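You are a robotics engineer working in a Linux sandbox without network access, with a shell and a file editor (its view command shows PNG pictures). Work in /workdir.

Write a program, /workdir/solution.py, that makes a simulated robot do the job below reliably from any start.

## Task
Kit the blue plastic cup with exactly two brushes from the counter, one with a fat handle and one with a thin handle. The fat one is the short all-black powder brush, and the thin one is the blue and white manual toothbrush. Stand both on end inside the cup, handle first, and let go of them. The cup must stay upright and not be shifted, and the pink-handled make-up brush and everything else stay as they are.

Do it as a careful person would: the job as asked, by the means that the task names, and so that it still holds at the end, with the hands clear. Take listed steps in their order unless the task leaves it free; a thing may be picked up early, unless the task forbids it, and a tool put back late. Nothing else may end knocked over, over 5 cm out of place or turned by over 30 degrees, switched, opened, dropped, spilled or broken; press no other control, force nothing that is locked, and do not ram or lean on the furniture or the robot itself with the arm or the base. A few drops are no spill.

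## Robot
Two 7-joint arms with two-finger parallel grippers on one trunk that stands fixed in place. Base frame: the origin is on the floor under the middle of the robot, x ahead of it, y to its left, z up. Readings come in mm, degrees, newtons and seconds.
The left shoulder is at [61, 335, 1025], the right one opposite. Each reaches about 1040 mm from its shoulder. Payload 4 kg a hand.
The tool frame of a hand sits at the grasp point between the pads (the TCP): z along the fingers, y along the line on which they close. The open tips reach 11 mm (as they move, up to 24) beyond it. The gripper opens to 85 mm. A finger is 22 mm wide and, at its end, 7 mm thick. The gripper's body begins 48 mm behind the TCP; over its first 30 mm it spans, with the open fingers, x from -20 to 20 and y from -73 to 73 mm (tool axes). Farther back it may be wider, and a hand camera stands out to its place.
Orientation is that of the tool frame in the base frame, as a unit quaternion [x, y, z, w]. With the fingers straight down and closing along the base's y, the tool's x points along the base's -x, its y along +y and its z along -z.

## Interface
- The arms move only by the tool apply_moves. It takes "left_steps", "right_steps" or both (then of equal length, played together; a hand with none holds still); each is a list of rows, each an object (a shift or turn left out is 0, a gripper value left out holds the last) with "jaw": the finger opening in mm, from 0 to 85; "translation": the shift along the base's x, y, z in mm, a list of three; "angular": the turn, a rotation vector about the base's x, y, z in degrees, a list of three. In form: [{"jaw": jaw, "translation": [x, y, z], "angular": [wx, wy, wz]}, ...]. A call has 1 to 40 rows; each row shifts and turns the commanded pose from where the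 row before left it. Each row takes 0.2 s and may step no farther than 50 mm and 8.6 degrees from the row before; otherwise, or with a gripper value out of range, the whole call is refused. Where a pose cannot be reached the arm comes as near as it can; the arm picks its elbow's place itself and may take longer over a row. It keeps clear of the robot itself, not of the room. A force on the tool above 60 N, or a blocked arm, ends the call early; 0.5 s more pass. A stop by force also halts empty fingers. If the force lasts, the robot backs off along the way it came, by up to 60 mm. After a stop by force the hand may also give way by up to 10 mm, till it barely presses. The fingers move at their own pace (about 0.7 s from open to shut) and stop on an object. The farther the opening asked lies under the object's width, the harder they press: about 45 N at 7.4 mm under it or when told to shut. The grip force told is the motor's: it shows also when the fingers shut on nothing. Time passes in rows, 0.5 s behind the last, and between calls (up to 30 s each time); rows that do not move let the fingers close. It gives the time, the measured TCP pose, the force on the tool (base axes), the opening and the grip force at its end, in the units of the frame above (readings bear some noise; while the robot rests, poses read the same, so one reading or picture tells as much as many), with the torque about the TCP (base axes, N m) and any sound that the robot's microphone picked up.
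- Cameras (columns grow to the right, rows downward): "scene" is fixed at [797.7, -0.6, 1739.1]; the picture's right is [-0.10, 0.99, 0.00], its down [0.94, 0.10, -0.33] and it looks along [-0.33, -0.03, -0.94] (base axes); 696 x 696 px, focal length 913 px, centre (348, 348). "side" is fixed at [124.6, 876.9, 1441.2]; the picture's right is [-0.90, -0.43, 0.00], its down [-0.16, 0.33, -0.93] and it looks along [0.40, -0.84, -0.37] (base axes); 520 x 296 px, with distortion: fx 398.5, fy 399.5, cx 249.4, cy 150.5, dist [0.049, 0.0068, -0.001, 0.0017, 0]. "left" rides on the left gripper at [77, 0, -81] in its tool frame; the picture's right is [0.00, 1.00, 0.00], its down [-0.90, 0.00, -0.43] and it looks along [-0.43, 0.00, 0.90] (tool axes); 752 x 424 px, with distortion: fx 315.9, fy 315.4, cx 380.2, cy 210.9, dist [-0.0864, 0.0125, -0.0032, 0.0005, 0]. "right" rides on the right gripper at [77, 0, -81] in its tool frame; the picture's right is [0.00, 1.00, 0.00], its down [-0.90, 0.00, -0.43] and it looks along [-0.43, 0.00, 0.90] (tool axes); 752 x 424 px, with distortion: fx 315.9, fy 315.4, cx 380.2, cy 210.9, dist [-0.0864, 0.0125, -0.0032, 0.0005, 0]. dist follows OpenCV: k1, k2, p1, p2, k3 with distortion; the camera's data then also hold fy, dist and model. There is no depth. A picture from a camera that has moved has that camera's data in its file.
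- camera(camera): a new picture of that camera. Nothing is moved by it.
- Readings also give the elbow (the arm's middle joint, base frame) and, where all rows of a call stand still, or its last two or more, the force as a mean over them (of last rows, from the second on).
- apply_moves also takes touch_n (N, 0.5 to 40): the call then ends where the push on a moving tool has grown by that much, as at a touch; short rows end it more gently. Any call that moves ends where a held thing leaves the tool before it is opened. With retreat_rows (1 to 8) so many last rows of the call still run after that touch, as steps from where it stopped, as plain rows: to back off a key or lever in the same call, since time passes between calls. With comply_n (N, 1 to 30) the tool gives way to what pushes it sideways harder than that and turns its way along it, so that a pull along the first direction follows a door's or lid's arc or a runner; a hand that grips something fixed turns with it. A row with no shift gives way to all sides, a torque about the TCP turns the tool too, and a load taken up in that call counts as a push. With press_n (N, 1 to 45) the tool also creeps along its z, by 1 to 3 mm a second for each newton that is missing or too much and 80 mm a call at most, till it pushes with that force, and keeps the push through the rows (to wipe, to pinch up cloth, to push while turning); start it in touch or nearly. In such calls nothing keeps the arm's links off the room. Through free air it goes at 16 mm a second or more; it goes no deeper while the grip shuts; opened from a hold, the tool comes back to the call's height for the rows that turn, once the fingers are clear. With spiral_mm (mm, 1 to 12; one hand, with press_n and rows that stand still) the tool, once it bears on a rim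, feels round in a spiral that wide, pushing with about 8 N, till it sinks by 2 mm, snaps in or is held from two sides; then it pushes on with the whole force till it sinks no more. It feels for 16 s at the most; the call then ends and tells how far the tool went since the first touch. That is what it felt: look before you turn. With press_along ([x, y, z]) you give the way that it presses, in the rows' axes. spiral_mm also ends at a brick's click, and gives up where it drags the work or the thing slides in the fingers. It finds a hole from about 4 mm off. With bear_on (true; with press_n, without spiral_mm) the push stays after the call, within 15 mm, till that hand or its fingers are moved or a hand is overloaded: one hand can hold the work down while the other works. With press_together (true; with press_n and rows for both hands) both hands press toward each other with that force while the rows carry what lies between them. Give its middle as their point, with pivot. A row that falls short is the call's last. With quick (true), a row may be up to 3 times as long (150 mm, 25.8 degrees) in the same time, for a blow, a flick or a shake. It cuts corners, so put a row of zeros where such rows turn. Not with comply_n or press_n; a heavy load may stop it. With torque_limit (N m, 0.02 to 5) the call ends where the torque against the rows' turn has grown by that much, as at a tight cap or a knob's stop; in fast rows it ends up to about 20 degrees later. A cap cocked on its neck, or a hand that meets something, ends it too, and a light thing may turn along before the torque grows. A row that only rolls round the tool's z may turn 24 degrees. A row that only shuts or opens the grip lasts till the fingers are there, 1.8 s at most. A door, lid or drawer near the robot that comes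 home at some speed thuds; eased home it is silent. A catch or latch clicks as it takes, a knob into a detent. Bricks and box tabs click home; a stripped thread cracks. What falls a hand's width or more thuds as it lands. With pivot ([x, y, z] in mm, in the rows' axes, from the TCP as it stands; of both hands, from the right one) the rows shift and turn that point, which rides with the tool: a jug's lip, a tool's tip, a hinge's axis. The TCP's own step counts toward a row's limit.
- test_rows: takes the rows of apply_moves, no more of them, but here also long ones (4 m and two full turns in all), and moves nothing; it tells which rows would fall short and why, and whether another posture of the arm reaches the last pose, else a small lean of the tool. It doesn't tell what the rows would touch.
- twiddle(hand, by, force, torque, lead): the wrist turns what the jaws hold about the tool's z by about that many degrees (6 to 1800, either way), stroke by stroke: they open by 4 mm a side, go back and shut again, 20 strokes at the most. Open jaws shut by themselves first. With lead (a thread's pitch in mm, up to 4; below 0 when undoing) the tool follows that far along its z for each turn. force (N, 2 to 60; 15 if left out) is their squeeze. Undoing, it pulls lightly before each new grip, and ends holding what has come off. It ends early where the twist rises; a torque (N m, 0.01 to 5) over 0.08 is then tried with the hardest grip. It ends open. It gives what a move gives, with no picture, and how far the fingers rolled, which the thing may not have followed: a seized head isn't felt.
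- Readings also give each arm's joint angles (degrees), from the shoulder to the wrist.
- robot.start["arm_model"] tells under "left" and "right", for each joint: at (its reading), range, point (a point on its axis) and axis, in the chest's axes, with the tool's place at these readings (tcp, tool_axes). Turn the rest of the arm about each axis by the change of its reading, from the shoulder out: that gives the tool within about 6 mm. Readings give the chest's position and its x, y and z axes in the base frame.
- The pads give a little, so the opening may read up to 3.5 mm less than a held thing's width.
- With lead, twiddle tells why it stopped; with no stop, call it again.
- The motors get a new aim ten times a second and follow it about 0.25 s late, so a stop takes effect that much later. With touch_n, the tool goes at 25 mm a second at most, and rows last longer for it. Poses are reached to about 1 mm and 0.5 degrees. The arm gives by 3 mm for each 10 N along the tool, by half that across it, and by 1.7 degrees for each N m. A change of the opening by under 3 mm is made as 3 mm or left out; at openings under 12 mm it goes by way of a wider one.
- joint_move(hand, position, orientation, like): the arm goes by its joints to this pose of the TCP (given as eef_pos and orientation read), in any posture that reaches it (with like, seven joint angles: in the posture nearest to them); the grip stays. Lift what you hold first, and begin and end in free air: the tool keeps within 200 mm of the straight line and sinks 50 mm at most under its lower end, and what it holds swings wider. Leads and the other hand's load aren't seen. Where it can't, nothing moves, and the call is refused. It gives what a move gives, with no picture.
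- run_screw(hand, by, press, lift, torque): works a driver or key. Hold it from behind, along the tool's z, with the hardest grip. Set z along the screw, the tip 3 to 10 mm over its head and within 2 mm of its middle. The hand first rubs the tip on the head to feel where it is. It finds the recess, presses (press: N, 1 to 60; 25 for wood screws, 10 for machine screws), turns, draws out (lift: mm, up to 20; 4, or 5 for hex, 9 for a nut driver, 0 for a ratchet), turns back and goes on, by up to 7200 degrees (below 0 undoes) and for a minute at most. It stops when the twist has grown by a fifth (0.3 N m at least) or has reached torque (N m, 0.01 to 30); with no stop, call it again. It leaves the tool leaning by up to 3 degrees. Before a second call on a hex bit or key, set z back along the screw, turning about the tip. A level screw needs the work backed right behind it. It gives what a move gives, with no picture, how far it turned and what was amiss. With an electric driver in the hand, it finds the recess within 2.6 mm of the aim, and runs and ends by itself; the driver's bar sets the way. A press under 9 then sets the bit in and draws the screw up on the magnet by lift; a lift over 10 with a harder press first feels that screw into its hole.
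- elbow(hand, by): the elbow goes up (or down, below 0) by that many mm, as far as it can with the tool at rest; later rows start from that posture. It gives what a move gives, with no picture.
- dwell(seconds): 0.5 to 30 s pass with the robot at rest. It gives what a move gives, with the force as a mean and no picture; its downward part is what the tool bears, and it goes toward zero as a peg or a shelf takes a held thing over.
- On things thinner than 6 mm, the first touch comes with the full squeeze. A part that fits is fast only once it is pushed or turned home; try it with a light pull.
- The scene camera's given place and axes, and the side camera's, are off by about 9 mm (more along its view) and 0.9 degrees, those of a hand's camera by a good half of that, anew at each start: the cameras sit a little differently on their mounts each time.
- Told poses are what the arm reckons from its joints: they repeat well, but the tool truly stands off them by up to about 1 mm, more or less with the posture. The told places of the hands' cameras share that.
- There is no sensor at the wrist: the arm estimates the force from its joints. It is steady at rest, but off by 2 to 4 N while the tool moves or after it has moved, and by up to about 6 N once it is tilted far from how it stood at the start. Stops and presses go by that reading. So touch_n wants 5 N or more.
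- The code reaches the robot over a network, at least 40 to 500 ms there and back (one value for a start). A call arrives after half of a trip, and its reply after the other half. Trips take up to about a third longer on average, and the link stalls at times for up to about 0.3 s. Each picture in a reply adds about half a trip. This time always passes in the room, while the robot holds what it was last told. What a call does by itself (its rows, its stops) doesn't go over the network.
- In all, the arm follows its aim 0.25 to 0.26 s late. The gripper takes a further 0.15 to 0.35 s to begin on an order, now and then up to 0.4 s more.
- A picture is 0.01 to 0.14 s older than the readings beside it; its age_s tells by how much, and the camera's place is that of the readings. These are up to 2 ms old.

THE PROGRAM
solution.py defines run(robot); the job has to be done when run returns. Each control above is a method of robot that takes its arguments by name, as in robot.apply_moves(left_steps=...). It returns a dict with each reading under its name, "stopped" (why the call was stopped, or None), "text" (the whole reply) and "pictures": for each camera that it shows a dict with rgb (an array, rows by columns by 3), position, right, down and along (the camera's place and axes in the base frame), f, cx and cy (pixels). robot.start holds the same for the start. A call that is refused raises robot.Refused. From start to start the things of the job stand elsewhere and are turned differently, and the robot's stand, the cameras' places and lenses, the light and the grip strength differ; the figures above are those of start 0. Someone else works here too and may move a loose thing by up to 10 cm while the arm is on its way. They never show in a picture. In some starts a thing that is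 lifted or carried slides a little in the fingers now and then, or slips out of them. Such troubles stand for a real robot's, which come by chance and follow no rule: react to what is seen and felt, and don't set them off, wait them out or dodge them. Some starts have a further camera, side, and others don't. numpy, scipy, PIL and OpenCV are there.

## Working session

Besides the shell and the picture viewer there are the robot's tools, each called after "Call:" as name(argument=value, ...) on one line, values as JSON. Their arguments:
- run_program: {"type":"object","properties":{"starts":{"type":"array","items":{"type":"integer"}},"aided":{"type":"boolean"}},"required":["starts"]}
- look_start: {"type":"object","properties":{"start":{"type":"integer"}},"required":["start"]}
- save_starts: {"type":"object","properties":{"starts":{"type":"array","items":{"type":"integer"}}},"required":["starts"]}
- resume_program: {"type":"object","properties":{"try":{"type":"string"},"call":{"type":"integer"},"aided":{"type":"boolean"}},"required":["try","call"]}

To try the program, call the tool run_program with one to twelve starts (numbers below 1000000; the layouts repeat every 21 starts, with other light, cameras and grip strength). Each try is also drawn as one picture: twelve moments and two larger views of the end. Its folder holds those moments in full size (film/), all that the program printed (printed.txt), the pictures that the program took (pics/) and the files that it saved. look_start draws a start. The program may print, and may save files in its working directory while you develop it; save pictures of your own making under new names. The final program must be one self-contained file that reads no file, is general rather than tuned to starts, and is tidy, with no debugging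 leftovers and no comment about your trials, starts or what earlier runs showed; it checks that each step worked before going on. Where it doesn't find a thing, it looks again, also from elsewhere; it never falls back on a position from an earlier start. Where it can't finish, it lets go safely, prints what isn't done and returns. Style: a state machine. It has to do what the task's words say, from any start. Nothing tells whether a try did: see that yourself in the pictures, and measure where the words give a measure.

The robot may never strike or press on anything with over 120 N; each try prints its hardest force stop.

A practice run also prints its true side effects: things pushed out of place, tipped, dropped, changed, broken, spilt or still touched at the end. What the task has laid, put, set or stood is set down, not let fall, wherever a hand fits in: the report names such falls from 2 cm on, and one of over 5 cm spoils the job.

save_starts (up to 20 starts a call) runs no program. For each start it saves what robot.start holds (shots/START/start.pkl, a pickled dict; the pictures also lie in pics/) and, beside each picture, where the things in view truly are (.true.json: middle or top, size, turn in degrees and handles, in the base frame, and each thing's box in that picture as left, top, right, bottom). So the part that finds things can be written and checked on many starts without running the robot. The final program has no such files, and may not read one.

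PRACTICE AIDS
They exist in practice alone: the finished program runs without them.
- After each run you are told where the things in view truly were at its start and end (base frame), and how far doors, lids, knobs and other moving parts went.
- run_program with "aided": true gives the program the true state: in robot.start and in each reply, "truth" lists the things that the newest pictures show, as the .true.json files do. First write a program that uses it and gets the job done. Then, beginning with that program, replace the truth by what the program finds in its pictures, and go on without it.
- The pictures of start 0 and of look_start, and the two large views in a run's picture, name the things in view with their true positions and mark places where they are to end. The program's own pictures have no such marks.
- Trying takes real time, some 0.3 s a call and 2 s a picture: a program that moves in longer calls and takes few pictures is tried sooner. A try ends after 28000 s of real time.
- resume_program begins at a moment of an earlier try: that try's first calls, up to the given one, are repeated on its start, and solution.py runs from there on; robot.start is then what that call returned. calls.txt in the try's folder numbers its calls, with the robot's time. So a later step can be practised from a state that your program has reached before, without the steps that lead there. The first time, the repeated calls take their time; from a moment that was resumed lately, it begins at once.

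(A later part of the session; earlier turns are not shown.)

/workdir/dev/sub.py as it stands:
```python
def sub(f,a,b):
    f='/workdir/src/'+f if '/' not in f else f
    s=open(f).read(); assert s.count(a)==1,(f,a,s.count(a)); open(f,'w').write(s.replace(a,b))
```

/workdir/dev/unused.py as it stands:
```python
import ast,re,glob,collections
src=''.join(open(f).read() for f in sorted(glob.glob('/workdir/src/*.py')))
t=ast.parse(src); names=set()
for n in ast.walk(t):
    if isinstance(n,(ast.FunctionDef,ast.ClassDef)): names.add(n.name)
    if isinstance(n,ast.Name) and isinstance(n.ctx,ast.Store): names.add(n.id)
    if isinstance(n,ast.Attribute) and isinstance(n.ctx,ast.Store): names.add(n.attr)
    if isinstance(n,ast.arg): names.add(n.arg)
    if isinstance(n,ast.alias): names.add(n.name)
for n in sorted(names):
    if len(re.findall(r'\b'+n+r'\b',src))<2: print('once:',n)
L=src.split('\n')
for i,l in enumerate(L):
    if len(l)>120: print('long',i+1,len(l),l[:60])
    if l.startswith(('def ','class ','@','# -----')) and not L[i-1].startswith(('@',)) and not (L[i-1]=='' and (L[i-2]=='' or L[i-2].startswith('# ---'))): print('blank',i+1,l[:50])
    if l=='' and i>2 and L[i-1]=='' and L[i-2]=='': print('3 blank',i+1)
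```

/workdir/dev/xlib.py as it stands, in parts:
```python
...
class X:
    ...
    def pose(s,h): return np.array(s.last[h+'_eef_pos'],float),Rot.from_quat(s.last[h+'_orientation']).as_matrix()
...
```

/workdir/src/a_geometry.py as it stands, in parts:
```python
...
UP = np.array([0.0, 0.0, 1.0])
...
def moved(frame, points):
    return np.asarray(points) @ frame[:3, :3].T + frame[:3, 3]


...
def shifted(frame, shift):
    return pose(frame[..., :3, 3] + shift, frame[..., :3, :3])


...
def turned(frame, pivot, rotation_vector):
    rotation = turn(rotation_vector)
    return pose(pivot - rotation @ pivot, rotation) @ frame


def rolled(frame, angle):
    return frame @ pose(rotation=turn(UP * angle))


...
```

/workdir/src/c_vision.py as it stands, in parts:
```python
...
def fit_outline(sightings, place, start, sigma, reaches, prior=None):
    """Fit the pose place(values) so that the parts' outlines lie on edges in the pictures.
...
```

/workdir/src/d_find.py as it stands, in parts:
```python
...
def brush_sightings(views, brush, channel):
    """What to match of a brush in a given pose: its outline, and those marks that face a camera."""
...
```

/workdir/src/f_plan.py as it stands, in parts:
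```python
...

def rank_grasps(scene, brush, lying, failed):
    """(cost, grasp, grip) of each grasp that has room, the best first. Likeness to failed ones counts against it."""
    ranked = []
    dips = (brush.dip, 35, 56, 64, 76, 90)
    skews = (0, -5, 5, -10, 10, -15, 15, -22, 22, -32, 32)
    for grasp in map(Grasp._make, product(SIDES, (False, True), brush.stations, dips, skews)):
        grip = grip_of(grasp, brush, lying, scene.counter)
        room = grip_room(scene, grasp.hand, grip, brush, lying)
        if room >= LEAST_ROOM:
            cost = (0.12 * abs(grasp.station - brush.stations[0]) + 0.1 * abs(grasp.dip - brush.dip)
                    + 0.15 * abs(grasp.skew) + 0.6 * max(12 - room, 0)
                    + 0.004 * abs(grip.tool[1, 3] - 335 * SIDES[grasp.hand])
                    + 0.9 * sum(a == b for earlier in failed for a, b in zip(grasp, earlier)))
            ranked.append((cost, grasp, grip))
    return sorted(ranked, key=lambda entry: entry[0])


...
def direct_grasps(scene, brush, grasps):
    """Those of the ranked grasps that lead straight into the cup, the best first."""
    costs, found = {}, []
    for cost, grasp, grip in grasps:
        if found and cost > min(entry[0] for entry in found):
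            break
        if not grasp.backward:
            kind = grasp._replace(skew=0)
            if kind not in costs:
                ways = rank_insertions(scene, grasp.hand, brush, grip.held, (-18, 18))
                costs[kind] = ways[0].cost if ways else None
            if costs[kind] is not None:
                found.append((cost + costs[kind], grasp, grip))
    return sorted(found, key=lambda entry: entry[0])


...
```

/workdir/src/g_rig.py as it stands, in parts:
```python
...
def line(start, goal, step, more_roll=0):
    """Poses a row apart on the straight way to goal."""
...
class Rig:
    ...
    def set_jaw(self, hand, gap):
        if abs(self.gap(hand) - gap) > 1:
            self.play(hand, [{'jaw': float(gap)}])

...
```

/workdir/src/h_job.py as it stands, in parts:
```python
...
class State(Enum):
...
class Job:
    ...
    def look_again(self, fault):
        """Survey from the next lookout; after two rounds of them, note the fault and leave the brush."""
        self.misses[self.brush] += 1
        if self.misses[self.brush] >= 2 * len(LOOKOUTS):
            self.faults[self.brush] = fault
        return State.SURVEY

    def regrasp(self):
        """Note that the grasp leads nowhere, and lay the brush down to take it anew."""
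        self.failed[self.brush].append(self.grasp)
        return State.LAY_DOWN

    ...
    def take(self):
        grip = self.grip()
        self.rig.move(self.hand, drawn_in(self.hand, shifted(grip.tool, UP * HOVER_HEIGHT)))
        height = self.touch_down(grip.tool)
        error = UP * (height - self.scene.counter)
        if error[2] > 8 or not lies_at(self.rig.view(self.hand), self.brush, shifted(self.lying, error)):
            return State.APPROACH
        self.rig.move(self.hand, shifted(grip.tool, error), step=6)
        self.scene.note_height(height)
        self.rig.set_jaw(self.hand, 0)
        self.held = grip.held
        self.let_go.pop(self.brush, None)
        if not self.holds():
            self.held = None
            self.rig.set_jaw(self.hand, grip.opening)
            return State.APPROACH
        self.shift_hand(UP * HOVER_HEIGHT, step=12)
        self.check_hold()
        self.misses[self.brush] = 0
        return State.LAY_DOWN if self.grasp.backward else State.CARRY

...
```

```bash
cd /workdir && cat src/d_find.py src/e_scene.py src/g_rig.py; cat dev/build.sh dev/wrap.py dev/brief.sh dev/sub.py dev/t32.py
```

```text
# ---------------------------------------------------------------- finding things

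CELL = 2.0    # of the grid on which the space before the robot is seen from above
GRID = np.stack(np.meshgrid(np.arange(440, 1120, CELL), np.arange(-660, 660, CELL), indexing='ij'), -1)


def mount_correction(shots):
    """How a hand's camera sits off its told place, from (picture, finger gap) pairs; or None."""
    sightings = []
    for picture, gap in shots:
        view = View(picture)
        view.to_camera = np.eye(4)
        sightings.append((view, finger_parts(gap)[:10], 'dark'))
    tool = np.linalg.inv(CAMERA_IN_TOOL)
    starts = [(x, y, z, 0, 0, 0) for x, y, z in product((-4, 4), (-4, 4), (-10, 0, 10))]
    fit = best_fit(lambda _: sightings, lambda v: pose(v[:3], turn(v[3:])) @ tool, starts,
                   (3.5, 3.5, 7, 0.3, 0.3, 0.3), (20, 12, 8, 5, 3, 2, 2), np.zeros(6))
    return np.linalg.inv(fit.frame @ CAMERA_IN_TOOL) if fit.share > 0.5 else None


def find_cup(views, known=None):
    """The middle of the upright cup's base, or None. Away from a known place it must show well, at the same height."""
    starts = [] if known is None else [known]
    for view in views:
        mask = cv2.morphologyEx(np.uint8(view.maps['cup'] * view.clear > 0.3), cv2.MORPH_OPEN, disc(3))
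        _, _, stats, middles = cv2.connectedComponentsWithStats(mask)
        for area, middle in sorted(zip(stats[1:, 4], map(tuple, middles[1:])))[-2:]:
            origin, ray = view.frame[:3, 3] - UP * CUP_HEIGHT / 2, view.ray(middle)
            if area < 800 or ray[2] > -0.1:
                continue
            if known is None:
                seen = view.cover(CUP_PARTS, pose(origin + 300 * ray)).sum()
                starts += [origin + reach * np.sqrt(seen / area) * ray for reach in (300, 270, 240)]
            else:
                base = origin + ray * (known[2] - origin[2]) / ray[2]
                starts += [base + (*shift, 0) for shift in lattice(21, 20)]
    if not starts:
        return None
    fit = best_fit(lambda _: [(view, CUP_PARTS, 'cup') for view in views], pose, starts,
                   (30, 30, 30 if known is None else 0.5), (24, 12, 6, 3, 3))
    unmoved = known is not None and distance(fit.values, known) < 8
    return fit.values if fit.share > 0.5 and fit.score > (18 if unmoved else 33) else None


def from_above(view, image, height):
    """An image laid out on the grid at this height, and where on the grid it can be trusted."""
    spots = view.project(np.dstack([GRID, np.full(GRID.shape[:2], height)]))
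    return view.sample(image, spots), view.sample(view.clear, spots) > 0.99


def lying_template(brush, azimuth):
    """A filter that gives the contrast between a lying brush's area and its surroundings."""
    half = int(brush.length / 2 / CELL) + 6
    x, y = np.mgrid[-half:half + 1, -half:half + 1] * CELL
    cos, sin, _ = heading(azimuth)
    station, across = x * cos + y * sin + brush.length / 2, np.abs(y * cos - x * sin)
    off = np.maximum(across - brush.radius(station), np.abs(station - brush.length / 2) - brush.length / 2)
    inside, around = off <= 0, (off > 3) & (off < 10)
    return np.float32(inside / inside.sum() - around / around.sum())


def colour_levels(views, brush, frame):
    """How strongly a lying brush's handle, and the most marked part of its head, show in its map."""
    handle = moved(frame, brush.spine[brush.spine[:, 2] < 0.6 * brush.length])
    head = moved(frame, block(*[np.linspace(-12, 12, 13)] * 3) + UP * (brush.length - 13))
    levels = [[np.percentile(view.sample(view.maps[brush.lying_map] * view.clear, view.project(points[None])), share)
               for points, share in ((handle, 60), (head, 97))] for view in views]
    return np.max(levels, 0)


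def brush_sightings(views, brush, channel):
    """What to match of a brush in a given pose: its outline, and those marks that face a camera."""
    def sightings(frame):
        for view in views:
            yield view, brush.parts, channel
            facing = unit(view.frame[:3, 3] - moved(frame, UP * brush.length / 2)) @ frame[:3, :3]
            for mark_map, axis, corners in brush.marks:
                if abs(facing[axis]) > 0.4:
                    yield view, [corners * np.where(np.arange(3) == axis, np.sign(facing), 1)], mark_map
    return sightings


def find_lying(views, brush, counter, known=None):
    """The pose of the brush where it lies on the counter, or None. In a known pose its outline is proof enough."""
    layers = [from_above(view, view.maps[brush.lying_map], counter + np.mean(brush.rest)) for view in views]
    seen = np.sum([trusted for _, trusted in layers], 0)
    plan = np.float32(np.sum([image * trusted for image, trusted in layers], 0) / np.maximum(seen, 1))
    ridges = cv2.morphologyEx(cv2.GaussianBlur(np.clip(plan, -0.1, 0.7), (0, 0), 0.7), cv2.MORPH_TOPHAT, disc(12))
    azimuths = np.arange(0, 360, 5)
    scores = np.array([cv2.filter2D(ridges, -1, lying_template(brush, a)) for a in azimuths])
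    best = scores.max(0)
    peaks = np.argwhere((best == cv2.dilate(best, disc(15))) & (best > 0.06))
    fits = []
    for i, j in sorted(peaks, key=lambda peak: -best[tuple(peak)])[:4]:
        for azimuth in azimuths[scores[:, i, j].argmax()] + np.array([0, 180]):
            starts = [(*(GRID[i, j] + slide * heading(azimuth)[:2]), azimuth, counter, roll)
                      for slide in (-14, -7, 0, 7, 14) for roll in brush.rolls]
            fit = best_fit(brush_sightings(views, brush, brush.lying_map), lambda v: brush.lying(v[:2], *v[2:]),
                           starts, (10, 10, 5, 0.5, 1), (8, 6, 4, 3))
            coloured = np.all(colour_levels(views, brush, fit.frame) > brush.levels)
            unmoved = known is not None and brush.travel(known, fit.frame) < 6
            if fit.share > 0.5 and fit.count > 35 and (coloured or unmoved):
                fits.append((fit.share * best[i, j], fit.frame))
    return max(fits, key=lambda entry: entry[0])[1] if fits else None


def lies_at(view, brush, lying):
    """Whether the brush still lies in this pose."""
    fit = fit_outline(brush_sightings([view], brush, brush.lying_map), lambda v: shifted(lying, v), (0, 0, 0),
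                      (3, 3, 1), (10, 6, 5))
    return fit.share > 0.4 and np.linalg.norm(fit.values) < 5


def find_held(views, brush, tool, held):
    """The brush's pose in the tool frame: held, slightly mended, unless another fits clearly better; or None."""
    pivot = moved(held, UP * (held[:3, 2] @ (UP * 15 - held[:3, 3])))

    def place(values):
        frame = turned(held @ pose(UP * values[3], turn(UP * values[7])), pivot, values[:3])
        return tool @ shifted(frame, values[4:7])

    sightings = brush_sightings(views, brush, brush.raised_map)
    same = fit_outline(sightings, place, np.zeros(8), (1, 1, 1, 1.5, 1, 0.7, 1, 3), (4, 3, 2, 2))
    starts = [(0, angle, 0, slide, 0, 0, 0, roll)
              for angle in range(-48, 49, 6) for slide in (-9, 0, 9) for roll in brush.rolls]
    slid = best_fit(sightings, place, starts, (1.5, 6, 1.5, 6, 2, 0.7, 2, 3), (7, 5, 3, 2))
    fit = slid if slid.score > same.score + 8 else same
    return np.linalg.inv(tool) @ fit.frame if fit.share > 0.5 and fit.count > 25 else None


def ridge_contrast(view, brush, frames):
    """How much the brush's axis, in each of these poses, differs in the view from what lies on both its sides."""
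    spines = spread(frames, brush.spine)
    aside = unit(np.cross(frames[:, None, :3, 2], spines - view.frame[:3, 3])) * (brush.radii[:, None] + 2)
    spots = [view.project(spines + side * aside) for side in (0, -1, 1)]
    middle, *sides = [view.sample(view.maps[brush.raised_map], each) for each in spots]
    steps = np.min([step_between(middle, side) for side in sides], 0)
    return np.sum(np.clip(steps, 0, 0.3) * view.sample(view.clear, spots[0]), 1)


def find_standing(views, brush, cup, expected):
    """The brush's pose in the cup: on its expected foot, unless another fits clearly better; or None."""
    def place(values):
        foot = cup + (values[0], values[1], CUP_FLOOR + values[4])
        swing = turn_between(expected[:3, 2], unit(cup + (values[2], values[3], CUP_HEIGHT) - foot))
        return pose(foot, turn(swing) @ expected[:3, :3] @ turn(UP * values[5]))

    def search(feet):
        leans = [(*foot, *rim) for foot in feet for rim in rims]
        frames = np.array([place((*lean, 0, 0)) for lean in leans])
        likely = np.argsort(-sum(ridge_contrast(view, brush, frames) for view in views))[:60:4]
        starts = [(*leans[k], 0, roll) for k in likely for roll in brush.rolls]
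        return best_fit(brush_sightings(views, brush, brush.raised_map), place, starts,
                        (3, 3, 10, 10, 1.5, 20), (8, 5, 4, 3))

    rims = lattice(CUP_RIM_RADIUS - CUP_WALL, 3)
    same = search([(expected[:3, 3] - cup)[:2]])
    slid = search(lattice(CUP_BASE_RADIUS - CUP_WALL - 2, 7))
    fit = slid if slid.score > 1.5 * same.score else same
    inside = np.hypot(*fit.values[:2]) < CUP_BASE_RADIUS and np.hypot(*fit.values[2:4]) < CUP_RIM_RADIUS
    return fit.frame if inside and fit.share > brush.shown and fit.count > 20 else None


# ---------------------------------------------------------------- the scene

CLUTTER_HEIGHT = 45.0


def grid_distances(mask):
    return np.minimum(cv2.distanceTransform(np.uint8(~mask), cv2.DIST_L2, 5), 1000) * CELL


def on_grid(image, points):
    cells = np.rint((points[..., :2] - GRID[0, 0]) / CELL).astype(int)
    return image[np.clip(cells[..., 0], 0, image.shape[0] - 1), np.clip(cells[..., 1], 0, image.shape[1] - 1)]


def rod_room(points, brush, frame):
    """Distances from points to the surface of a brush."""
    offsets = points - frame[:3, 3]
    station = np.clip(offsets @ frame[:3, 2], 0, brush.length)
    return np.linalg.norm(offsets - station[..., None] * frame[:3, 2], axis=-1) - brush.radius(station)


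class Scene:
    """The counter and what is on it, as last seen."""

    def __init__(self):
        self.heights = []         # measures of the height of its top
        self.counter = None       # the height that is gone by
        self.cup = None           # middle of the cup's base
        self.standing = {}        # poses of the brushes that stand in the cup
        self.top = np.zeros(GRID.shape[:2], bool)
        self.taken = np.zeros(GRID.shape[:2], bool)
        self.to_edge = self.to_clutter = None

    def note_height(self, height):
        self.heights.append(height)
        self.counter = np.median(self.heights)

    def move_cup(self, cup):
        self.standing = {brush: shifted(frame, cup - self.cup) for brush, frame in self.standing.items()}
        self.cup = cup

    def map_top(self, views):
        """Take the counter's extent from the largest group of bright patches in the views."""
        layers = [from_above(view, view.maps['dark'], self.counter) for view in views]
        bright = np.any([trusted & (dark < 0.18) for dark, trusted in layers], 0)
        patches = cv2.morphologyEx(np.uint8(bright), cv2.MORPH_OPEN, disc(5))
        _, labels, stats, _ = cv2.connectedComponentsWithStats(cv2.dilate(patches, disc(15)))
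        hull = cv2.convexHull(cv2.findNonZero(patches * (labels == 1 + stats[1:, 4].argmax())))
        self.top = cv2.fillConvexPoly(np.zeros_like(patches), hull, 1) > 0
        self.to_edge = grid_distances(~self.top)

    def map_clutter(self, views, brush, lying):
        """Mark what lies on the counter besides this brush, wherever the views show it."""
        bare, seen = np.zeros((2, *self.top.shape), bool)
        for view in views:
            view = view.without(view.cover(brush.parts, lying, 8))
            colour, trusted = from_above(view, view.maps['colour'], self.counter + 10)
            bare |= trusted & (colour[..., 0] > 0.4) & (np.linalg.norm(colour[..., 1:], axis=2) < 0.2)
            seen |= trusted
        cells = np.dstack([GRID, np.full(self.top.shape, self.counter + 10)])
        taken = np.where(seen, ~bare, self.taken) & self.top & (rod_room(cells, brush, lying) > 12)
        self.taken = cv2.morphologyEx(np.uint8(taken), cv2.MORPH_OPEN, np.ones((2, 2))) > 0
        self.to_clutter = grid_distances(self.taken)

    def summit(self):
        """The height of the cup's rim, or of what stands out of it."""
        tips = [moved(frame, UP * brush.length)[2] + 3 for brush, frame in self.standing.items()]
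        return max([self.counter + CUP_HEIGHT, *tips])

    def cup_room(self, points):
        """Distances from points to the cup's wall and to the brushes that stand in it."""
        offsets = points - self.cup.astype(np.float32)
        height = np.clip(offsets[..., 2], 0, CUP_HEIGHT - CUP_WALL / 2)
        wall = CUP_BASE_RADIUS - CUP_WALL / 2 + (CUP_RIM_RADIUS - CUP_BASE_RADIUS) * height / CUP_HEIGHT
        room = np.hypot(np.hypot(offsets[..., 0], offsets[..., 1]) - wall, offsets[..., 2] - height) - CUP_WALL / 2
        for brush, frame in self.standing.items():
            room = np.minimum(room, rod_room(points, brush, frame))
        return room

    def room(self, points):
        """Distances from points to everything on the counter."""
        over = np.maximum(points[..., 2] - self.counter - CLUTTER_HEIGHT, 0)
        return np.minimum(np.hypot(on_grid(self.to_clutter, points), over), self.cup_room(points))


# ---------------------------------------------------------------- the arms

CRUISE_HEIGHT = 220.0     # of the TCP over the counter
EASY_WRIST = 145.0        # an angle of the last joint that is well short of its stop
PLAIN_POSTURE = [0, 20, 0, 90, 0, 30, 0]
TOUCH_FORCE = 7.0
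MOST_ROWS = 40


class Setback(Exception):
    """A move could not be made, or was cut short."""


def swing_and_roll(start, goal):
    """The turn that brings one pose's z onto the other's, and the roll about z that is left."""
    swing = turn_between(start[:3, 2], goal[:3, 2])
    rest = (turn(swing) @ start[:3, :3]).T @ goal[:3, :3]
    return swing, np.degrees(np.arctan2(rest[1, 0], rest[0, 0]))


def line(start, goal, step, more_roll=0):
    """Poses a row apart on the straight way to goal."""
    swing, roll = swing_and_roll(start, goal)
    roll += more_roll
    shift = goal[:3, 3] - start[:3, 3]
    count = int(max(np.linalg.norm(shift) / step, np.hypot(np.linalg.norm(swing), roll) / min(8, step / 3))) + 1
    return [pose(start[:3, 3] + share * shift, turn(share * swing) @ start[:3, :3] @ turn(UP * share * roll))
            for share in np.arange(1, count + 1) / count]


def through(start, goals, step):
    return [frame for a, b in zip([start, *goals], goals) for frame in line(a, b, step)]


def rows_of(start, path):
    return [{'translation': (b[:3, 3] - a[:3, 3]).tolist(),
             'angular': Rotation.from_matrix(b[:3, :3] @ a[:3, :3].T).as_rotvec(degrees=True).tolist()}
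            for a, b in zip([start, *path], path)]


class Rig:
    """Both arms and their cameras, by the hand's name."""

    def __init__(self, robot):
        self.robot = robot
        self.readings = robot.start
        self.corrections = {}

    def tool(self, hand):
        rotation = Rotation.from_quat(self.readings[f'{hand}_orientation']).as_matrix()
        return pose(self.readings[f'{hand}_eef_pos'], rotation)

    def gap(self, hand):
        return self.readings[f'{hand}_finger_gap']

    def twisted(self, hand):
        """Whether one of the arm's rolling joints has gone far towards its stop."""
        return np.abs(self.readings[f'{hand}_joint angles'][::2]).max() > 90

    def play(self, hand, rows, **options):
        """Run the rows, and tell why they were stopped, if they were."""
        for first in range(0, len(rows), MOST_ROWS):
            self.readings = self.robot.apply_moves(**{f'{hand}_steps': rows[first:first + MOST_ROWS]}, **options)
            if self.readings['stopped']:
                return self.readings['stopped']
        return None

    def set_jaw(self, hand, gap):
        if abs(self.gap(hand) - gap) > 1:
            self.play(hand, [{'jaw': float(gap)}])

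    def follow(self, hand, path, slack=10):
        stopped = self.play(hand, rows_of(self.tool(hand), path) + [{}])
        if stopped or distance(self.tool(hand)[:3, 3], path[-1][:3, 3]) > slack:
            raise Setback(stopped or f'the {hand} hand fell short')

    def move(self, hand, *goals, step=25, slack=10):
        self.follow(hand, through(self.tool(hand), goals, step), slack)

    def feel(self, hand, *goals):
        """Move slowly through the goals, and tell whether a touch ended the move."""
        start = self.tool(hand)
        return bool(self.play(hand, rows_of(start, through(start, goals, 6)), touch_n=TOUCH_FORCE))

    def can_follow(self, hand, path, then=()):
        """Whether the arm can go along the path, and then on to each of some further poses."""
        sparse = path[::-int(np.ceil(len(path) / (MOST_ROWS - len(then))))][::-1]
        reply = self.robot.test_rows(**{f'{hand}_steps': rows_of(self.tool(hand), [*sparse, *then])})
        return 'every row is in reach' in reply['text']

    def risen(self, hand, height):
        """The hand's pose raised to height and rolled clear of the wrist's stop, and the wrist's angle there."""
        start, wound = self.tool(hand), SIDES[hand] * self.readings[f'{hand}_joint angles'][6]
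        rise = max(height - start[2, 3], 0)
        roll = np.clip(np.clip(wound, -EASY_WRIST, EASY_WRIST) - wound, -rise / 2, rise / 2)
        return rolled(shifted(start, UP * rise), roll), wound + roll

    def route(self, hand, goal, cruise, then=(), step=40):
        """A way up to the cruise height, across and down to goal; None if the arm can't go it and then on."""
        height = max(cruise, goal[2, 3])
        up, wound = self.risen(hand, height)
        over = shifted(goal, UP * (height - goal[2, 3]))
        roll = swing_and_roll(up, goal)[1]
        for more in sorted((0, -360 * np.sign(roll)), key=lambda k: abs(wound + roll + k) + 0.3 * abs(roll + k)):
            path = line(self.tool(hand), up, step) + line(up, over, step, more) + line(over, goal, step)
            path = [drawn_in(hand, frame) for frame in path]
            if self.can_follow(hand, path, then):
                return path
        return None

    def jump(self, hand, goal, cruise):
        """Rise, then go to goal by the joints, into a plain posture."""
        self.move(hand, drawn_in(hand, self.risen(hand, cruise + 90)[0]), slack=30)
        self.readings = self.robot.joint_move(hand=hand, position=goal[:3, 3].tolist(), like=PLAIN_POSTURE,
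                                              orientation=Rotation.from_matrix(goal[:3, :3]).as_quat().tolist())

    def picture(self, hand):
        return self.robot.camera(camera=hand)['pictures'][hand]

    def calibrate(self, hand):
        """Find how the hand's camera sits on its mount, by where the fingers show in it."""
        shots = []
        for gap in (25, 85):
            self.set_jaw(hand, gap)
            shots.append((self.picture(hand), self.gap(hand)))
        correction = mount_correction(shots)
        if correction is not None:
            self.corrections[hand] = correction

    def view(self, hand):
        """A new view from the hand's camera, with both hands masked out."""
        view = View(self.picture(hand), self.corrections[hand])
        mask = view.cover(HAND_PARTS, self.tool(other(hand)), 3) | view.cover([PALM - 4 * UP], self.tool(hand), 6)
        for each in SIDES:
            mask |= view.cover(finger_parts(self.gap(each)), self.tool(each), 3)
        return view.without(mask)
#!/bin/sh
cd /workdir
if [ "$1" = final ]; then cat src/*.py > solution.py; else cat src/*.py dev/wrap.py > solution.py; fi
python3 -m py_compile solution.py && wc -l solution.py


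# ======== development logging ========
import pickle, time, traceback, os
np.set_printoptions(precision=1, suppress=True, linewidth=200)
_LOG = []; _F = open('dev.txt', 'w'); _TRUTH = {}
def _p(*a): print(*a, file=_F, flush=True)
class _Proxy:
    def __init__(s, r): s._r = r; s.start = r.start; s.Refused = r.Refused; s.note(r.start)
    def note(s, r):
        for t in r.get('truth', []): _TRUTH[t['name']] = t
    def __getattr__(s, n):
        f = getattr(s._r, n)
        def g(**k):
            r = f(**k); s.note(r)
            if n == 'test_rows' and 'every row is in reach' not in r['text']: _p('     test_rows:', r['text'][:260].replace('\n', ' '))
            if n == 'joint_move': _p('     joint_move', k)
            if r.get('stopped'): _p('     stopped:', r['stopped'][:200], 't', r.get('t'))
            if n != 'camera': _LOG.append((n, k, {a: b for a, b in r.items() if a != 'pictures'}))
            return r
        return g
def _err(name, frame, brush):
    t = _TRUTH.get(name)
    if t is None or frame is None: return ''
    return f"err {moved(frame, UP * brush.length / 2) - t['centre']} tilt {np.degrees(np.arccos(frame[2, 2])):.1f} true {t['tilt']}"
_last = []; _depth = [0]
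_bf = best_fit; _ff = fit_outline
def best_fit(*a, **k):
    _depth[0] += 1; f = _bf(*a, **k); _depth[0] -= 1; _last.append(f); return f
def fit_outline(*a, **k):
    f = _ff(*a, **k)
    if not _depth[0]: _last.append(f)
    return f
def _two(): return ' / '.join(f'{f.values} {f.share:.2f} n{f.count} s{f.score:.0f}' for f in _last)
def _q(): return f'share {_last[-1].share:.2f} n {_last[-1].count}' if _last else ''
_fo = lies_at
def lies_at(view, brush, lying):
    _last.clear(); r = _fo(view, brush, lying)
    _p('     lies_at', r, _two()); return r
class _Job(Job):
    def __init__(s, r):
        super().__init__(r); pic = s.rig.picture
        def picture(hand):
            p = pic(hand)
            _LOG.append(('picture', hand, dict(meta={k: v for k, v in p.items() if k != 'rgb'}, readings={a: b for a, b in s.rig.readings.items() if a not in ('pictures', 'arm_model')},
                 state=s.now, brush=s.brush and s.brush.name, held=s.held, lying=s.lying, cup=s.scene.cup, counter=s.scene.counter, hand=s.grasp and s.grasp.hand,
                 let_go={b.name: f for b, f in s.let_go.items()}, standing={b.name: f for b, f in s.scene.standing.items()}, truth=dict(_TRUTH), corrections=dict(s.rig.corrections))))
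            return p
        s.rig.picture = picture
    def step(s, state):
        s.now = state.name; t0 = time.time()
        _p(f"{state.name} {s.brush and s.brush.name} t={s.rig.readings['t']} pic#{sum(e[0] == 'picture' for e in _LOG)}")
        n = super().step(state)
        if state is State.PLAN and n is State.APPROACH: _p('    ', tuple(s.grasp), 'room', round(float(grip_room(s.scene, s.hand, s.grip(), s.brush, s.lying)), 1))
        if state in (State.CARRY, State.AIM) and s.way: _p('     way', round(float(s.way.cost), 1), 'az', round(s.way.azimuth), s.way.values, 'q', s.rig.readings[s.hand + '_joint angles'])
        if state in (State.TAKE, State.LOWER): _p('     gap', s.rig.gap(s.hand), 'tcp', s.rig.tool(s.hand)[:3, 3], 'F', s.rig.readings[s.hand + '_force'], 'off', s.rig.tool(s.hand)[:3, 3] - s.way.tools[-1][:3, 3] if state is State.LOWER else '')
        return n
    def touch_down(s, goal):
        r = super().touch_down(goal); _p('     touch_down', r, s.rig.tool(s.hand)[:3, 3] - goal[:3, 3], 'counter', round(s.scene.counter, 1)); return r
    def see_cup(s, v):
        _last.clear(); r = super().see_cup(v); t = _TRUTH.get('plastic cup')
        _p('     cup', r if r is None else round(r, 1), s.scene.cup, _q(), '' if t is None or r is None else f"err {s.scene.cup + 50 * UP - t['centre']}"); return r
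    def see_lying(s, v, k=None):
        _last.clear(); r = super().see_lying(v, k)
        _p('     lying', r, *([moved(s.lying, UP * s.brush.length / 2), round(azimuth_of(s.lying[:3, 2]), 1), _err(s.brush.name, s.lying, s.brush)] if r else []), [round(f.share, 2) for f in _last]); return r
    def see_standing(s, v, b):
        _last.clear(); r = super().see_standing(v, b); _p('     standing', b.name, r, _two(), _err(b.name, s.scene.standing.get(b), b)); return r
    def see_held(s, v):
        _last.clear(); r = super().see_held(v); _p('     held', r if r is None else round(r, 1), _two(), _err(s.brush.name, s.rig.tool(s.hand) @ s.held, s.brush)); return r
def run(robot):
    t0 = time.time()
    try: _Job(_Proxy(robot)).run()
    except Exception: traceback.print_exc(); _p(traceback.format_exc())
    finally:
        pickle.dump(_LOG, open('log.pkl', 'wb')); _p('real', round(time.time() - t0), 'cpu', round(time.process_time()))
#!/bin/sh
for r in "$@"; do echo "== $r"; grep -v 'stopped in row.*changed by' $r/dev.txt | sed -e 's/lying True \(.*\) \[[0-9., ]*\]$/lying True \1/' -e 's/(1 is at the shoulder)//' -e 's/another posture of the arm reaches the last pose/other posture/' -e 's/  */ /g' | grep -v '^ cup [0-2]\.' | cut -c1-210; done
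def sub(f,a,b):
    f='/workdir/src/'+f if '/' not in f else f
    s=open(f).read(); assert s.count(a)==1,(f,a,s.count(a)); open(f,'w').write(s.replace(a,b))
exec(open('/workdir/dev/replay.py').read())
rng=np.random.default_rng(0)
def A(v,b,ly): return fit_outline(brush_sightings([v],b,b.lying_map),lambda x: shifted(ly,x),(0,0,0),(3,3,1),(10,6,5))
def mk(ch,reach):
    def f(v,b,ly):
        mid=moved(ly,UP*b.length/2)
        return fit_outline(brush_sightings([v],b,getattr(b,ch)),lambda x: shifted(turned(rolled(ly,x[4]),mid,UP*x[3]),x[:3]),np.zeros(5),(3,3,1,1,15),reach)
    return f
M={'old':A,'free':mk('lying_map',(10,6,5)),'free2':mk('lying_map',(10,8,6,5,5)),'raised':mk('raised_map',(10,8,6,5,5))}
R={k:{n:([],[]) for n in BR} for k in M}
for run in sys.argv[1:]:
    D=load(run); c=0
    for d in D:
        if d['state']!='TAKE' or c>5: continue
        c+=1; v=view_of(d); b=BR[d['brush']]; ly=d['lying']
        wrong=[shifted(ly,rng.uniform(12,60)*heading(rng.uniform(0,360))) for _ in range(8)]
        wrong=[w for w in wrong if apart(b,w,ly)>7]
        for k,f in M.items():
            r=f(v,b,ly); R[k][b.name][0].append(r.share if np.linalg.norm(r.values[:3])<5 else -r.share)
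            for w in wrong: r=f(v,b,w); R[k][b.name][1].append(r.share if np.linalg.norm(r.values[:3])<5 else 0)
for k in M:
    for n in BR: print(k,n,'true',np.sort(R[k][n][0])[:9],np.median(R[k][n][0]).round(2),'wrong',np.sort(R[k][n][1])[-5:],len(R[k][n][1]))
```

```bash
cd /workdir && ls runs | tail -14 && sh dev/brief.sh runs/021_*212* | head -120
```

```text
020_start206
020_start207
021_start208
021_start209
021_start210
021_start211
021_start212
021_start213
021_start214
021_start215
021_start216
021_start217
021_start218
021_start219
== runs/021_start212
SURVEY None t=0.0 pic#0
 joint_move {'hand': 'left', 'position': [710.0, 540.0, 1135.0], 'like': [0, 20, 0, 90, 0, 30, 0], 'orientation': [0.9120363233440633, 0.09585888029959704, 0.39656467980387017, -0.0416806274041636]}
 lying True [ 711.3 -121.9 872. ] -179.6 err [-2.7 -1.9 0. ] tilt 86.4 true 86
PLAN powder brush t=34.2 pic#6
 ('left', False, 87, 40, 0) room 31.4
APPROACH powder brush t=50.3 pic#6
 lying True [ 710.5 -121.2 871.5] -179.8 err [-3.5 -1.2 -0.5] tilt 86.4 true 86
 cup None [757.1 248.7 859.4] share 0.00 n 0 
 lying True [ 711.3 -120.7 871.6] -179.6 err [-2.7 -0.7 -0.4] tilt 86.4 true 86
TAKE powder brush t=58.1 pic#8
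 touch_down 859.8729301157807 [ 0.1 -0.6 6.1] counter 859.5
 lies_at True [0.3 0.3 0.5] 0.81 n123 s100
 gap 18.5 tcp [ 691. -120.1 939.9] F [-1.8, -3.4, 0.1] off 
CARRY powder brush t=68.9 pic#9
 way 4.5 az -25 [-12.8 0.5 6.5 14.6 -0.3 16.1] q [-30.4, 47.5, -68.3, 70.7, 48.0, 50.4, 172.5]
AIM powder brush t=81.4 pic#9
 held 5.4 [-0.1 -0.3 0.1 -0.3 -0.1 -0.3 0.3 -0. ] 0.46 n49 s22 / [ 0.1 3.7 -0. -5.7 -3.5 -0.2 3.7 -0.2] 0.84 n109 s91 err [-1.4 -0. 2.4] tilt 2.2 true 2
 way 4.9 az -25 [-12.8 0.5 6.5 14.6 -0.3 16.1] q [-34.0, 45.9, -69.0, 76.4, 49.1, 44.0, 170.7]
LOWER powder brush t=83.5 pic#11
 held 3.0 [ 0.2 -0. -0.2 -0.1 -0.1 0.1 0.2 0. ] 0.68 n60 s41 / [ 0. 3.6 -0. -1.8 -1.4 -0. 1.6 0.1] 0.80 n80 s64 err [-0.9 -0.3 1.9] tilt 11.7 true 11
 gap 17.9 tcp [751.5 253. 962.7] F [-0.8, -2.0, -0.3] off [0.7 0.2 0.6]
RELEASE powder brush t=90.0 pic#13
VERIFY powder brush t=94.7 pic#13
 standing powder brush True [-10.9 7.4 17.2 -9.8 2.5 -4.7] 0.72 n85 s61 / [ -6.6 4.7 17.5 -10. 1.3 4.4] 0.74 n85 s63 err [ 0.9 -0.4 1.3] tilt 19.4 true 20
SURVEY powder brush t=107.7 pic#16
 lying True [749.7 91. 866.1] 90.1 err [ 2.7 -2. 0.1] tilt 90.0 true 89
PLAN toothbrush t=114.9 pic#18
 ('left', False, 128, 76, 5) room 10.4
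APPROACH toothbrush t=126.0 pic#18
 lying True [749.9 90.4 866.2] 90.6 err [ 2.9 -2.6 0.2] tilt 90.0 true 89
 lying True [823.5 100.4 866.2] 101.0 err [-1.5 -1.6 -1.8] tilt 90.0 true 88
PLAN toothbrush t=136.6 pic#20
 ('left', False, 95, 64, 22) room 19.7
APPROACH toothbrush t=136.6 pic#20
 lying True [823.2 101.5 866.2] 100.6 err [-1.8 -0.5 -1.8] tilt 90.0 true 88
 cup None [757.6 248.9 859.7] share 0.08 n 13 
 lying True [823.8 102.8 866.2] 100.4 err [-1.2 0.8 -1.8] tilt 90.0 true 88
TAKE toothbrush t=158.8 pic#22
 touch_down 859.7249717962223 [-0.5 -0.8 6. ] counter 859.7
 lies_at True [-0.2 0.5 -0.4] 0.63 n159 s100
 gap 32.0 tcp [821.8 109.5 893.2] F [-1.2, -2.5, -0.1] off 
APPROACH toothbrush t=171.4 pic#23
 lying True [823.1 99.5 866.2] 119.9 err [-0.9 -0.5 -1.8] tilt 90.0 true 88
 cup None [758. 248.6 859.8] share 0.11 n 17 
 lying True [825.2 97.9 866.2] 119.7 err [ 1.2 -2.1 -1.8] tilt 90.0 true 88
TAKE toothbrush t=182.6 pic#25
 touch_down 859.4867188919278 [-0.1 0.5 5.7] counter 859.7
 lies_at False [-0.3 2.1 -0.4] 0.36 n89 s32
 gap 32.5 tcp [820.4 103. 893.1] F [-0.1, -1.8, -0.1] off 
APPROACH toothbrush t=189.5 pic#26
 lying True [823.9 98.8 866.2] 119.6 err [-0.1 -1.2 -1.8] tilt 90.0 true 88
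 cup None [758. 248.7 859.8] share 0.13 n 18 
 lying True [825. 98.5 866.2] 119.6 err [ 1. -1.5 -1.8] tilt 90.0 true 88
TAKE toothbrush t=199.5 pic#28
 touch_down 859.6620983915099 [0.3 0.2 5.6] counter 859.7
 lies_at False [-0.1 1.2 -0.3] 0.31 n79 s25
 gap 31.7 tcp [820.6 103.3 893. ] F [0.0, -1.6, 0.1] off 
APPROACH toothbrush t=206.8 pic#29
 lying True [822.7 100.7 866.2] 119.7 err [-1.3 0.7 -1.8] tilt 90.0 true 88
 cup None [757.9 248.8 859.8] share 0.12 n 19 
 lying True [825.1 98.2 866.2] 119.6 err [ 1.1 -1.8 -1.8] tilt 90.0 true 88
TAKE toothbrush t=216.8 pic#31
 touch_down 859.7627988416534 [0.3 0.8 6.4] counter 859.7
 lies_at False [-0.5 1.8 -0.4] 0.35 n89 s32
 gap 31.7 tcp [820.7 103.6 893.8] F [-1.6, -1.4, -0.4] off 
APPROACH toothbrush t=223.6 pic#32
 lying True [823. 100.5 866.2] 119.7 err [-1. 0.5 -1.8] tilt 90.0 true 88
 cup None [758.2 248.7 859.8] share 0.09 n 14 
 lying True [825. 98.4 866.2] 119.7 err [ 1. -1.6 -1.8] tilt 90.0 true 88
TAKE toothbrush t=233.2 pic#34
 touch_down 859.6820483057896 [-0.6 0.4 6. ] counter 859.7
 lies_at False [ 0. 1.6 -0.4] 0.33 n83 s28
 gap 32.0 tcp [819.7 103.3 893.4] F [-0.1, -2.3, 0.2] off 
APPROACH toothbrush t=240.1 pic#35
 lying True [823.5 99.7 866.2] 119.7 err [-0.5 -0.3 -1.8] tilt 90.0 true 88
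 cup None [757.9 249.3 859.8] share 0.10 n 18 
 lying True [824.9 98.7 866.3] 119.6 err [ 0.9 -1.3 -1.7] tilt 90.0 true 88
TAKE toothbrush t=250.5 pic#37
 touch_down 859.6233669136449 [ 0.4 -0.4 6.2] counter 859.7
 lies_at False [-0.5 1.3 -0.3] 0.33 n83 s27
 gap 32.5 tcp [820.6 102.9 893.6] F [0.2, -1.4, 0.4] off 
APPROACH toothbrush t=257.2 pic#38
 lying True [823.9 98.7 866.2] 119.7 err [-0.1 -1.3 -1.8] tilt 90.0 true 88
 cup None [757.9 248.9 859.8] share 0.11 n 18 
 lying True [825.1 98.5 866.2] 119.7 err [ 1.1 -1.5 -1.8] tilt 90.0 true 88
TAKE toothbrush t=266.9 pic#40
 touch_down 859.5870357729266 [-0.7 0.3 5.7] counter 859.7
 lies_at False [-0.5 1.6 -0.2] 0.32 n81 s26
 gap 32.0 tcp [819.7 103.4 893.1] F [-0.7, -1.1, 0.5] off 
APPROACH toothbrush t=273.7 pic#41
 lying True [823. 100.5 866.2] 119.7 err [-1. 0.5 -1.8] tilt 90.0 true 88
 cup None [758. 248.9 859.8] share 0.10 n 16 
 lying True [824.9 98.5 866.2] 119.6 err [ 0.9 -1.5 -1.8] tilt 90.0 true 88
TAKE toothbrush t=283.9 pic#43
 touch_down 859.7017703953995 [-0.3 -0.5 6. ] counter 859.7
 lies_at False [-0.2 1.2 -0.3] 0.33 n83 s27
 gap 32.5 tcp [819.9 102.6 893.4] F [-0.8, -2.1, -0.2] off 
APPROACH toothbrush t=290.8 pic#44
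 lying True [822. 101.9 866.2] 119.8 err [-2. 1.9 -1.8] tilt 90.0 true 88
 cup None [757.9 249.1 859.8] share 0.10 n 15 
 lying True [825.8 97.3 866.2] 119.8 err [ 1.8 -2.7 -1.8] tilt 90.0 true 88
TAKE toothbrush t=300.4 pic#46
 touch_down 859.5430777047897 [-0.2 -0. 6.3] counter 859.7
 lies_at False [-1.1 3.1 -0.4] 0.37 n91 s34
 gap 31.7 tcp [820.9 101.8 893.7] F [-1.6, -1.7, -0.8] off 
APPROACH toothbrush t=307.3 pic#47
 lying True [822.1 101.8 866.2] 119.7 err [-1.9 1.8 -1.8] tilt 90.0 true 88
 cup None [758. 248.7 859.8] share 0.16 n 18 
 lying True [825.1 98.4 866.2] 119.6 err [ 1.1 -1.6 -1.8] tilt 90.0 true 88
TAKE toothbrush t=316.9 pic#49
 touch_down 859.5433320945353 [ 0.2 -0.2 6. ] counter 859.7
 lies_at False [-0.4 1.6 -0.3] 0.32 n81 s26
 gap 31.7 tcp [820.6 102.7 893.4] F [-0.7, -3.4, 0.5] off 
APPROACH toothbrush t=323.9 pic#50
 lying True [822.3 101.4 866.2] 119.7 err [-1.7 1.4 -1.8] tilt 90.0 true 88
 cup None [757.8 249. 859.8] share 0.10 n 16 
 lying True [825.3 98.4 866.2] 119.6 err [ 1.3 -1.6 -1.8] tilt 90.0 true 88
TAKE toothbrush t=334.0 pic#52
 touch_down 859.5004875795158 [0.2 0.1 6.1] counter 859.7
```

```bash
cd /workdir && cp -r src src_v4 && cat > /tmp/e.py <<'EOF'
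exec(open('/workdir/dev/sub.py').read())
sub('d_find.py','''    """Whether the brush still lies in this pose."""
    fit = fit_outline(brush_sightings([view], brush, brush.lying_map), lambda v: shifted(lying, v), (0, 0, 0),
                      (3, 3, 1), (10, 6, 5))
    return fit.share > 0.4 and np.linalg.norm(fit.values) < 5
''','''    """Whether the brush still lies in this pose."""
    def place(values):
        return shifted(turned(rolled(lying, values[4]), moved(lying, UP * brush.length / 2), UP * values[3]), values[:3])

    fit = fit_outline(brush_sightings([view], brush, brush.lying_map), place, np.zeros(5), (3, 3, 1, 1, 15), (10, 6, 5))
    return fit.share > 0.4 and np.linalg.norm(fit.values[:3]) < 5
''')
sub('f_plan.py','''def rank_grasps(scene, brush, lying, failed):''','''def rides_up(grasp):
    """Whether the pads' sloping edges are apt to ride up on the handle rather than turn it into line."""
    slope = min(grasp.dip, 90 - grasp.dip)
    return slope > 15 and np.sin(np.radians(abs(grasp.skew))) > 0.5 * np.tan(np.radians(slope))


def rank_grasps(scene, brush, lying, failed):''')
sub('f_plan.py','''+ 0.15 * abs(grasp.skew) + 0.6 * max(12 - room, 0)''','''+ 0.15 * abs(grasp.skew) + 10 * rides_up(grasp) + 0.6 * max(12 - room, 0)''')
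sub('f_plan.py','''    """Those of the ranked grasps that lead straight into the cup, the best first."""
    costs, found = {}, []
    for cost, grasp, grip in grasps:
        if found and cost > min(entry[0] for entry in found):
            break
''','''    """Those of the better ranked grasps that lead straight into the cup, the best first."""
    costs, found = {}, []
    for cost, grasp, grip in grasps:
        if cost > min([grasps[0][0] + 12, *(entry[0] for entry in found)]):
            break
''')
sub('h_job.py','''    def regrasp(self):''','''    def miss(self):
        """Note that the grasp has missed the brush, and look for it again."""
        self.failed[self.brush].append(self.grasp)
        return self.look_again('the fingers keep missing it')

    def regrasp(self):''')
sub('h_job.py','''shifted(self.lying, error)):
            return State.APPROACH
''','''shifted(self.lying, error)):
            return self.miss()
''')
sub('h_job.py','''            self.rig.set_jaw(self.hand, grip.opening)
            return State.APPROACH
''','''            self.rig.set_jaw(self.hand, grip.opening)
            return self.miss()
''')
EOF
python3 /tmp/e.py && awk 'length>120{print FILENAME": "FNR": "length}' src/*.py; sh dev/build.sh
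```

```text
src/d_find.py: 110: 121
1543 solution.py
```

```bash
cd /workdir && cat > /tmp/e.py <<'EOF'
exec(open('/workdir/dev/sub.py').read())
sub('d_find.py','''        return shifted(turned(rolled(lying, values[4]), moved(lying, UP * brush.length / 2), UP * values[3]), values[:3])

    fit = fit_outline(brush_sightings([view], brush, brush.lying_map), place, np.zeros(5), (3, 3, 1, 1, 15), (10, 6, 5))
''','''        return shifted(turned(rolled(lying, values[4]), middle, UP * values[3]), values[:3])

    middle, sightings = moved(lying, UP * brush.length / 2), brush_sightings([view], brush, brush.lying_map)
    fit = fit_outline(sightings, place, np.zeros(5), (3, 3, 1, 1, 15), (10, 6, 5))
''')
EOF
python3 /tmp/e.py && awk 'length>120{print FILENAME": "FNR": "length}' src/*.py; sh dev/build.sh; python3 dev/unused.py
```

```text
1544 solution.py
once: __post_init__
once: aim
once: approach
once: carry
once: finish
once: give_up
once: lay_down
once: numpy
once: recover
once: survey
once: verify
```

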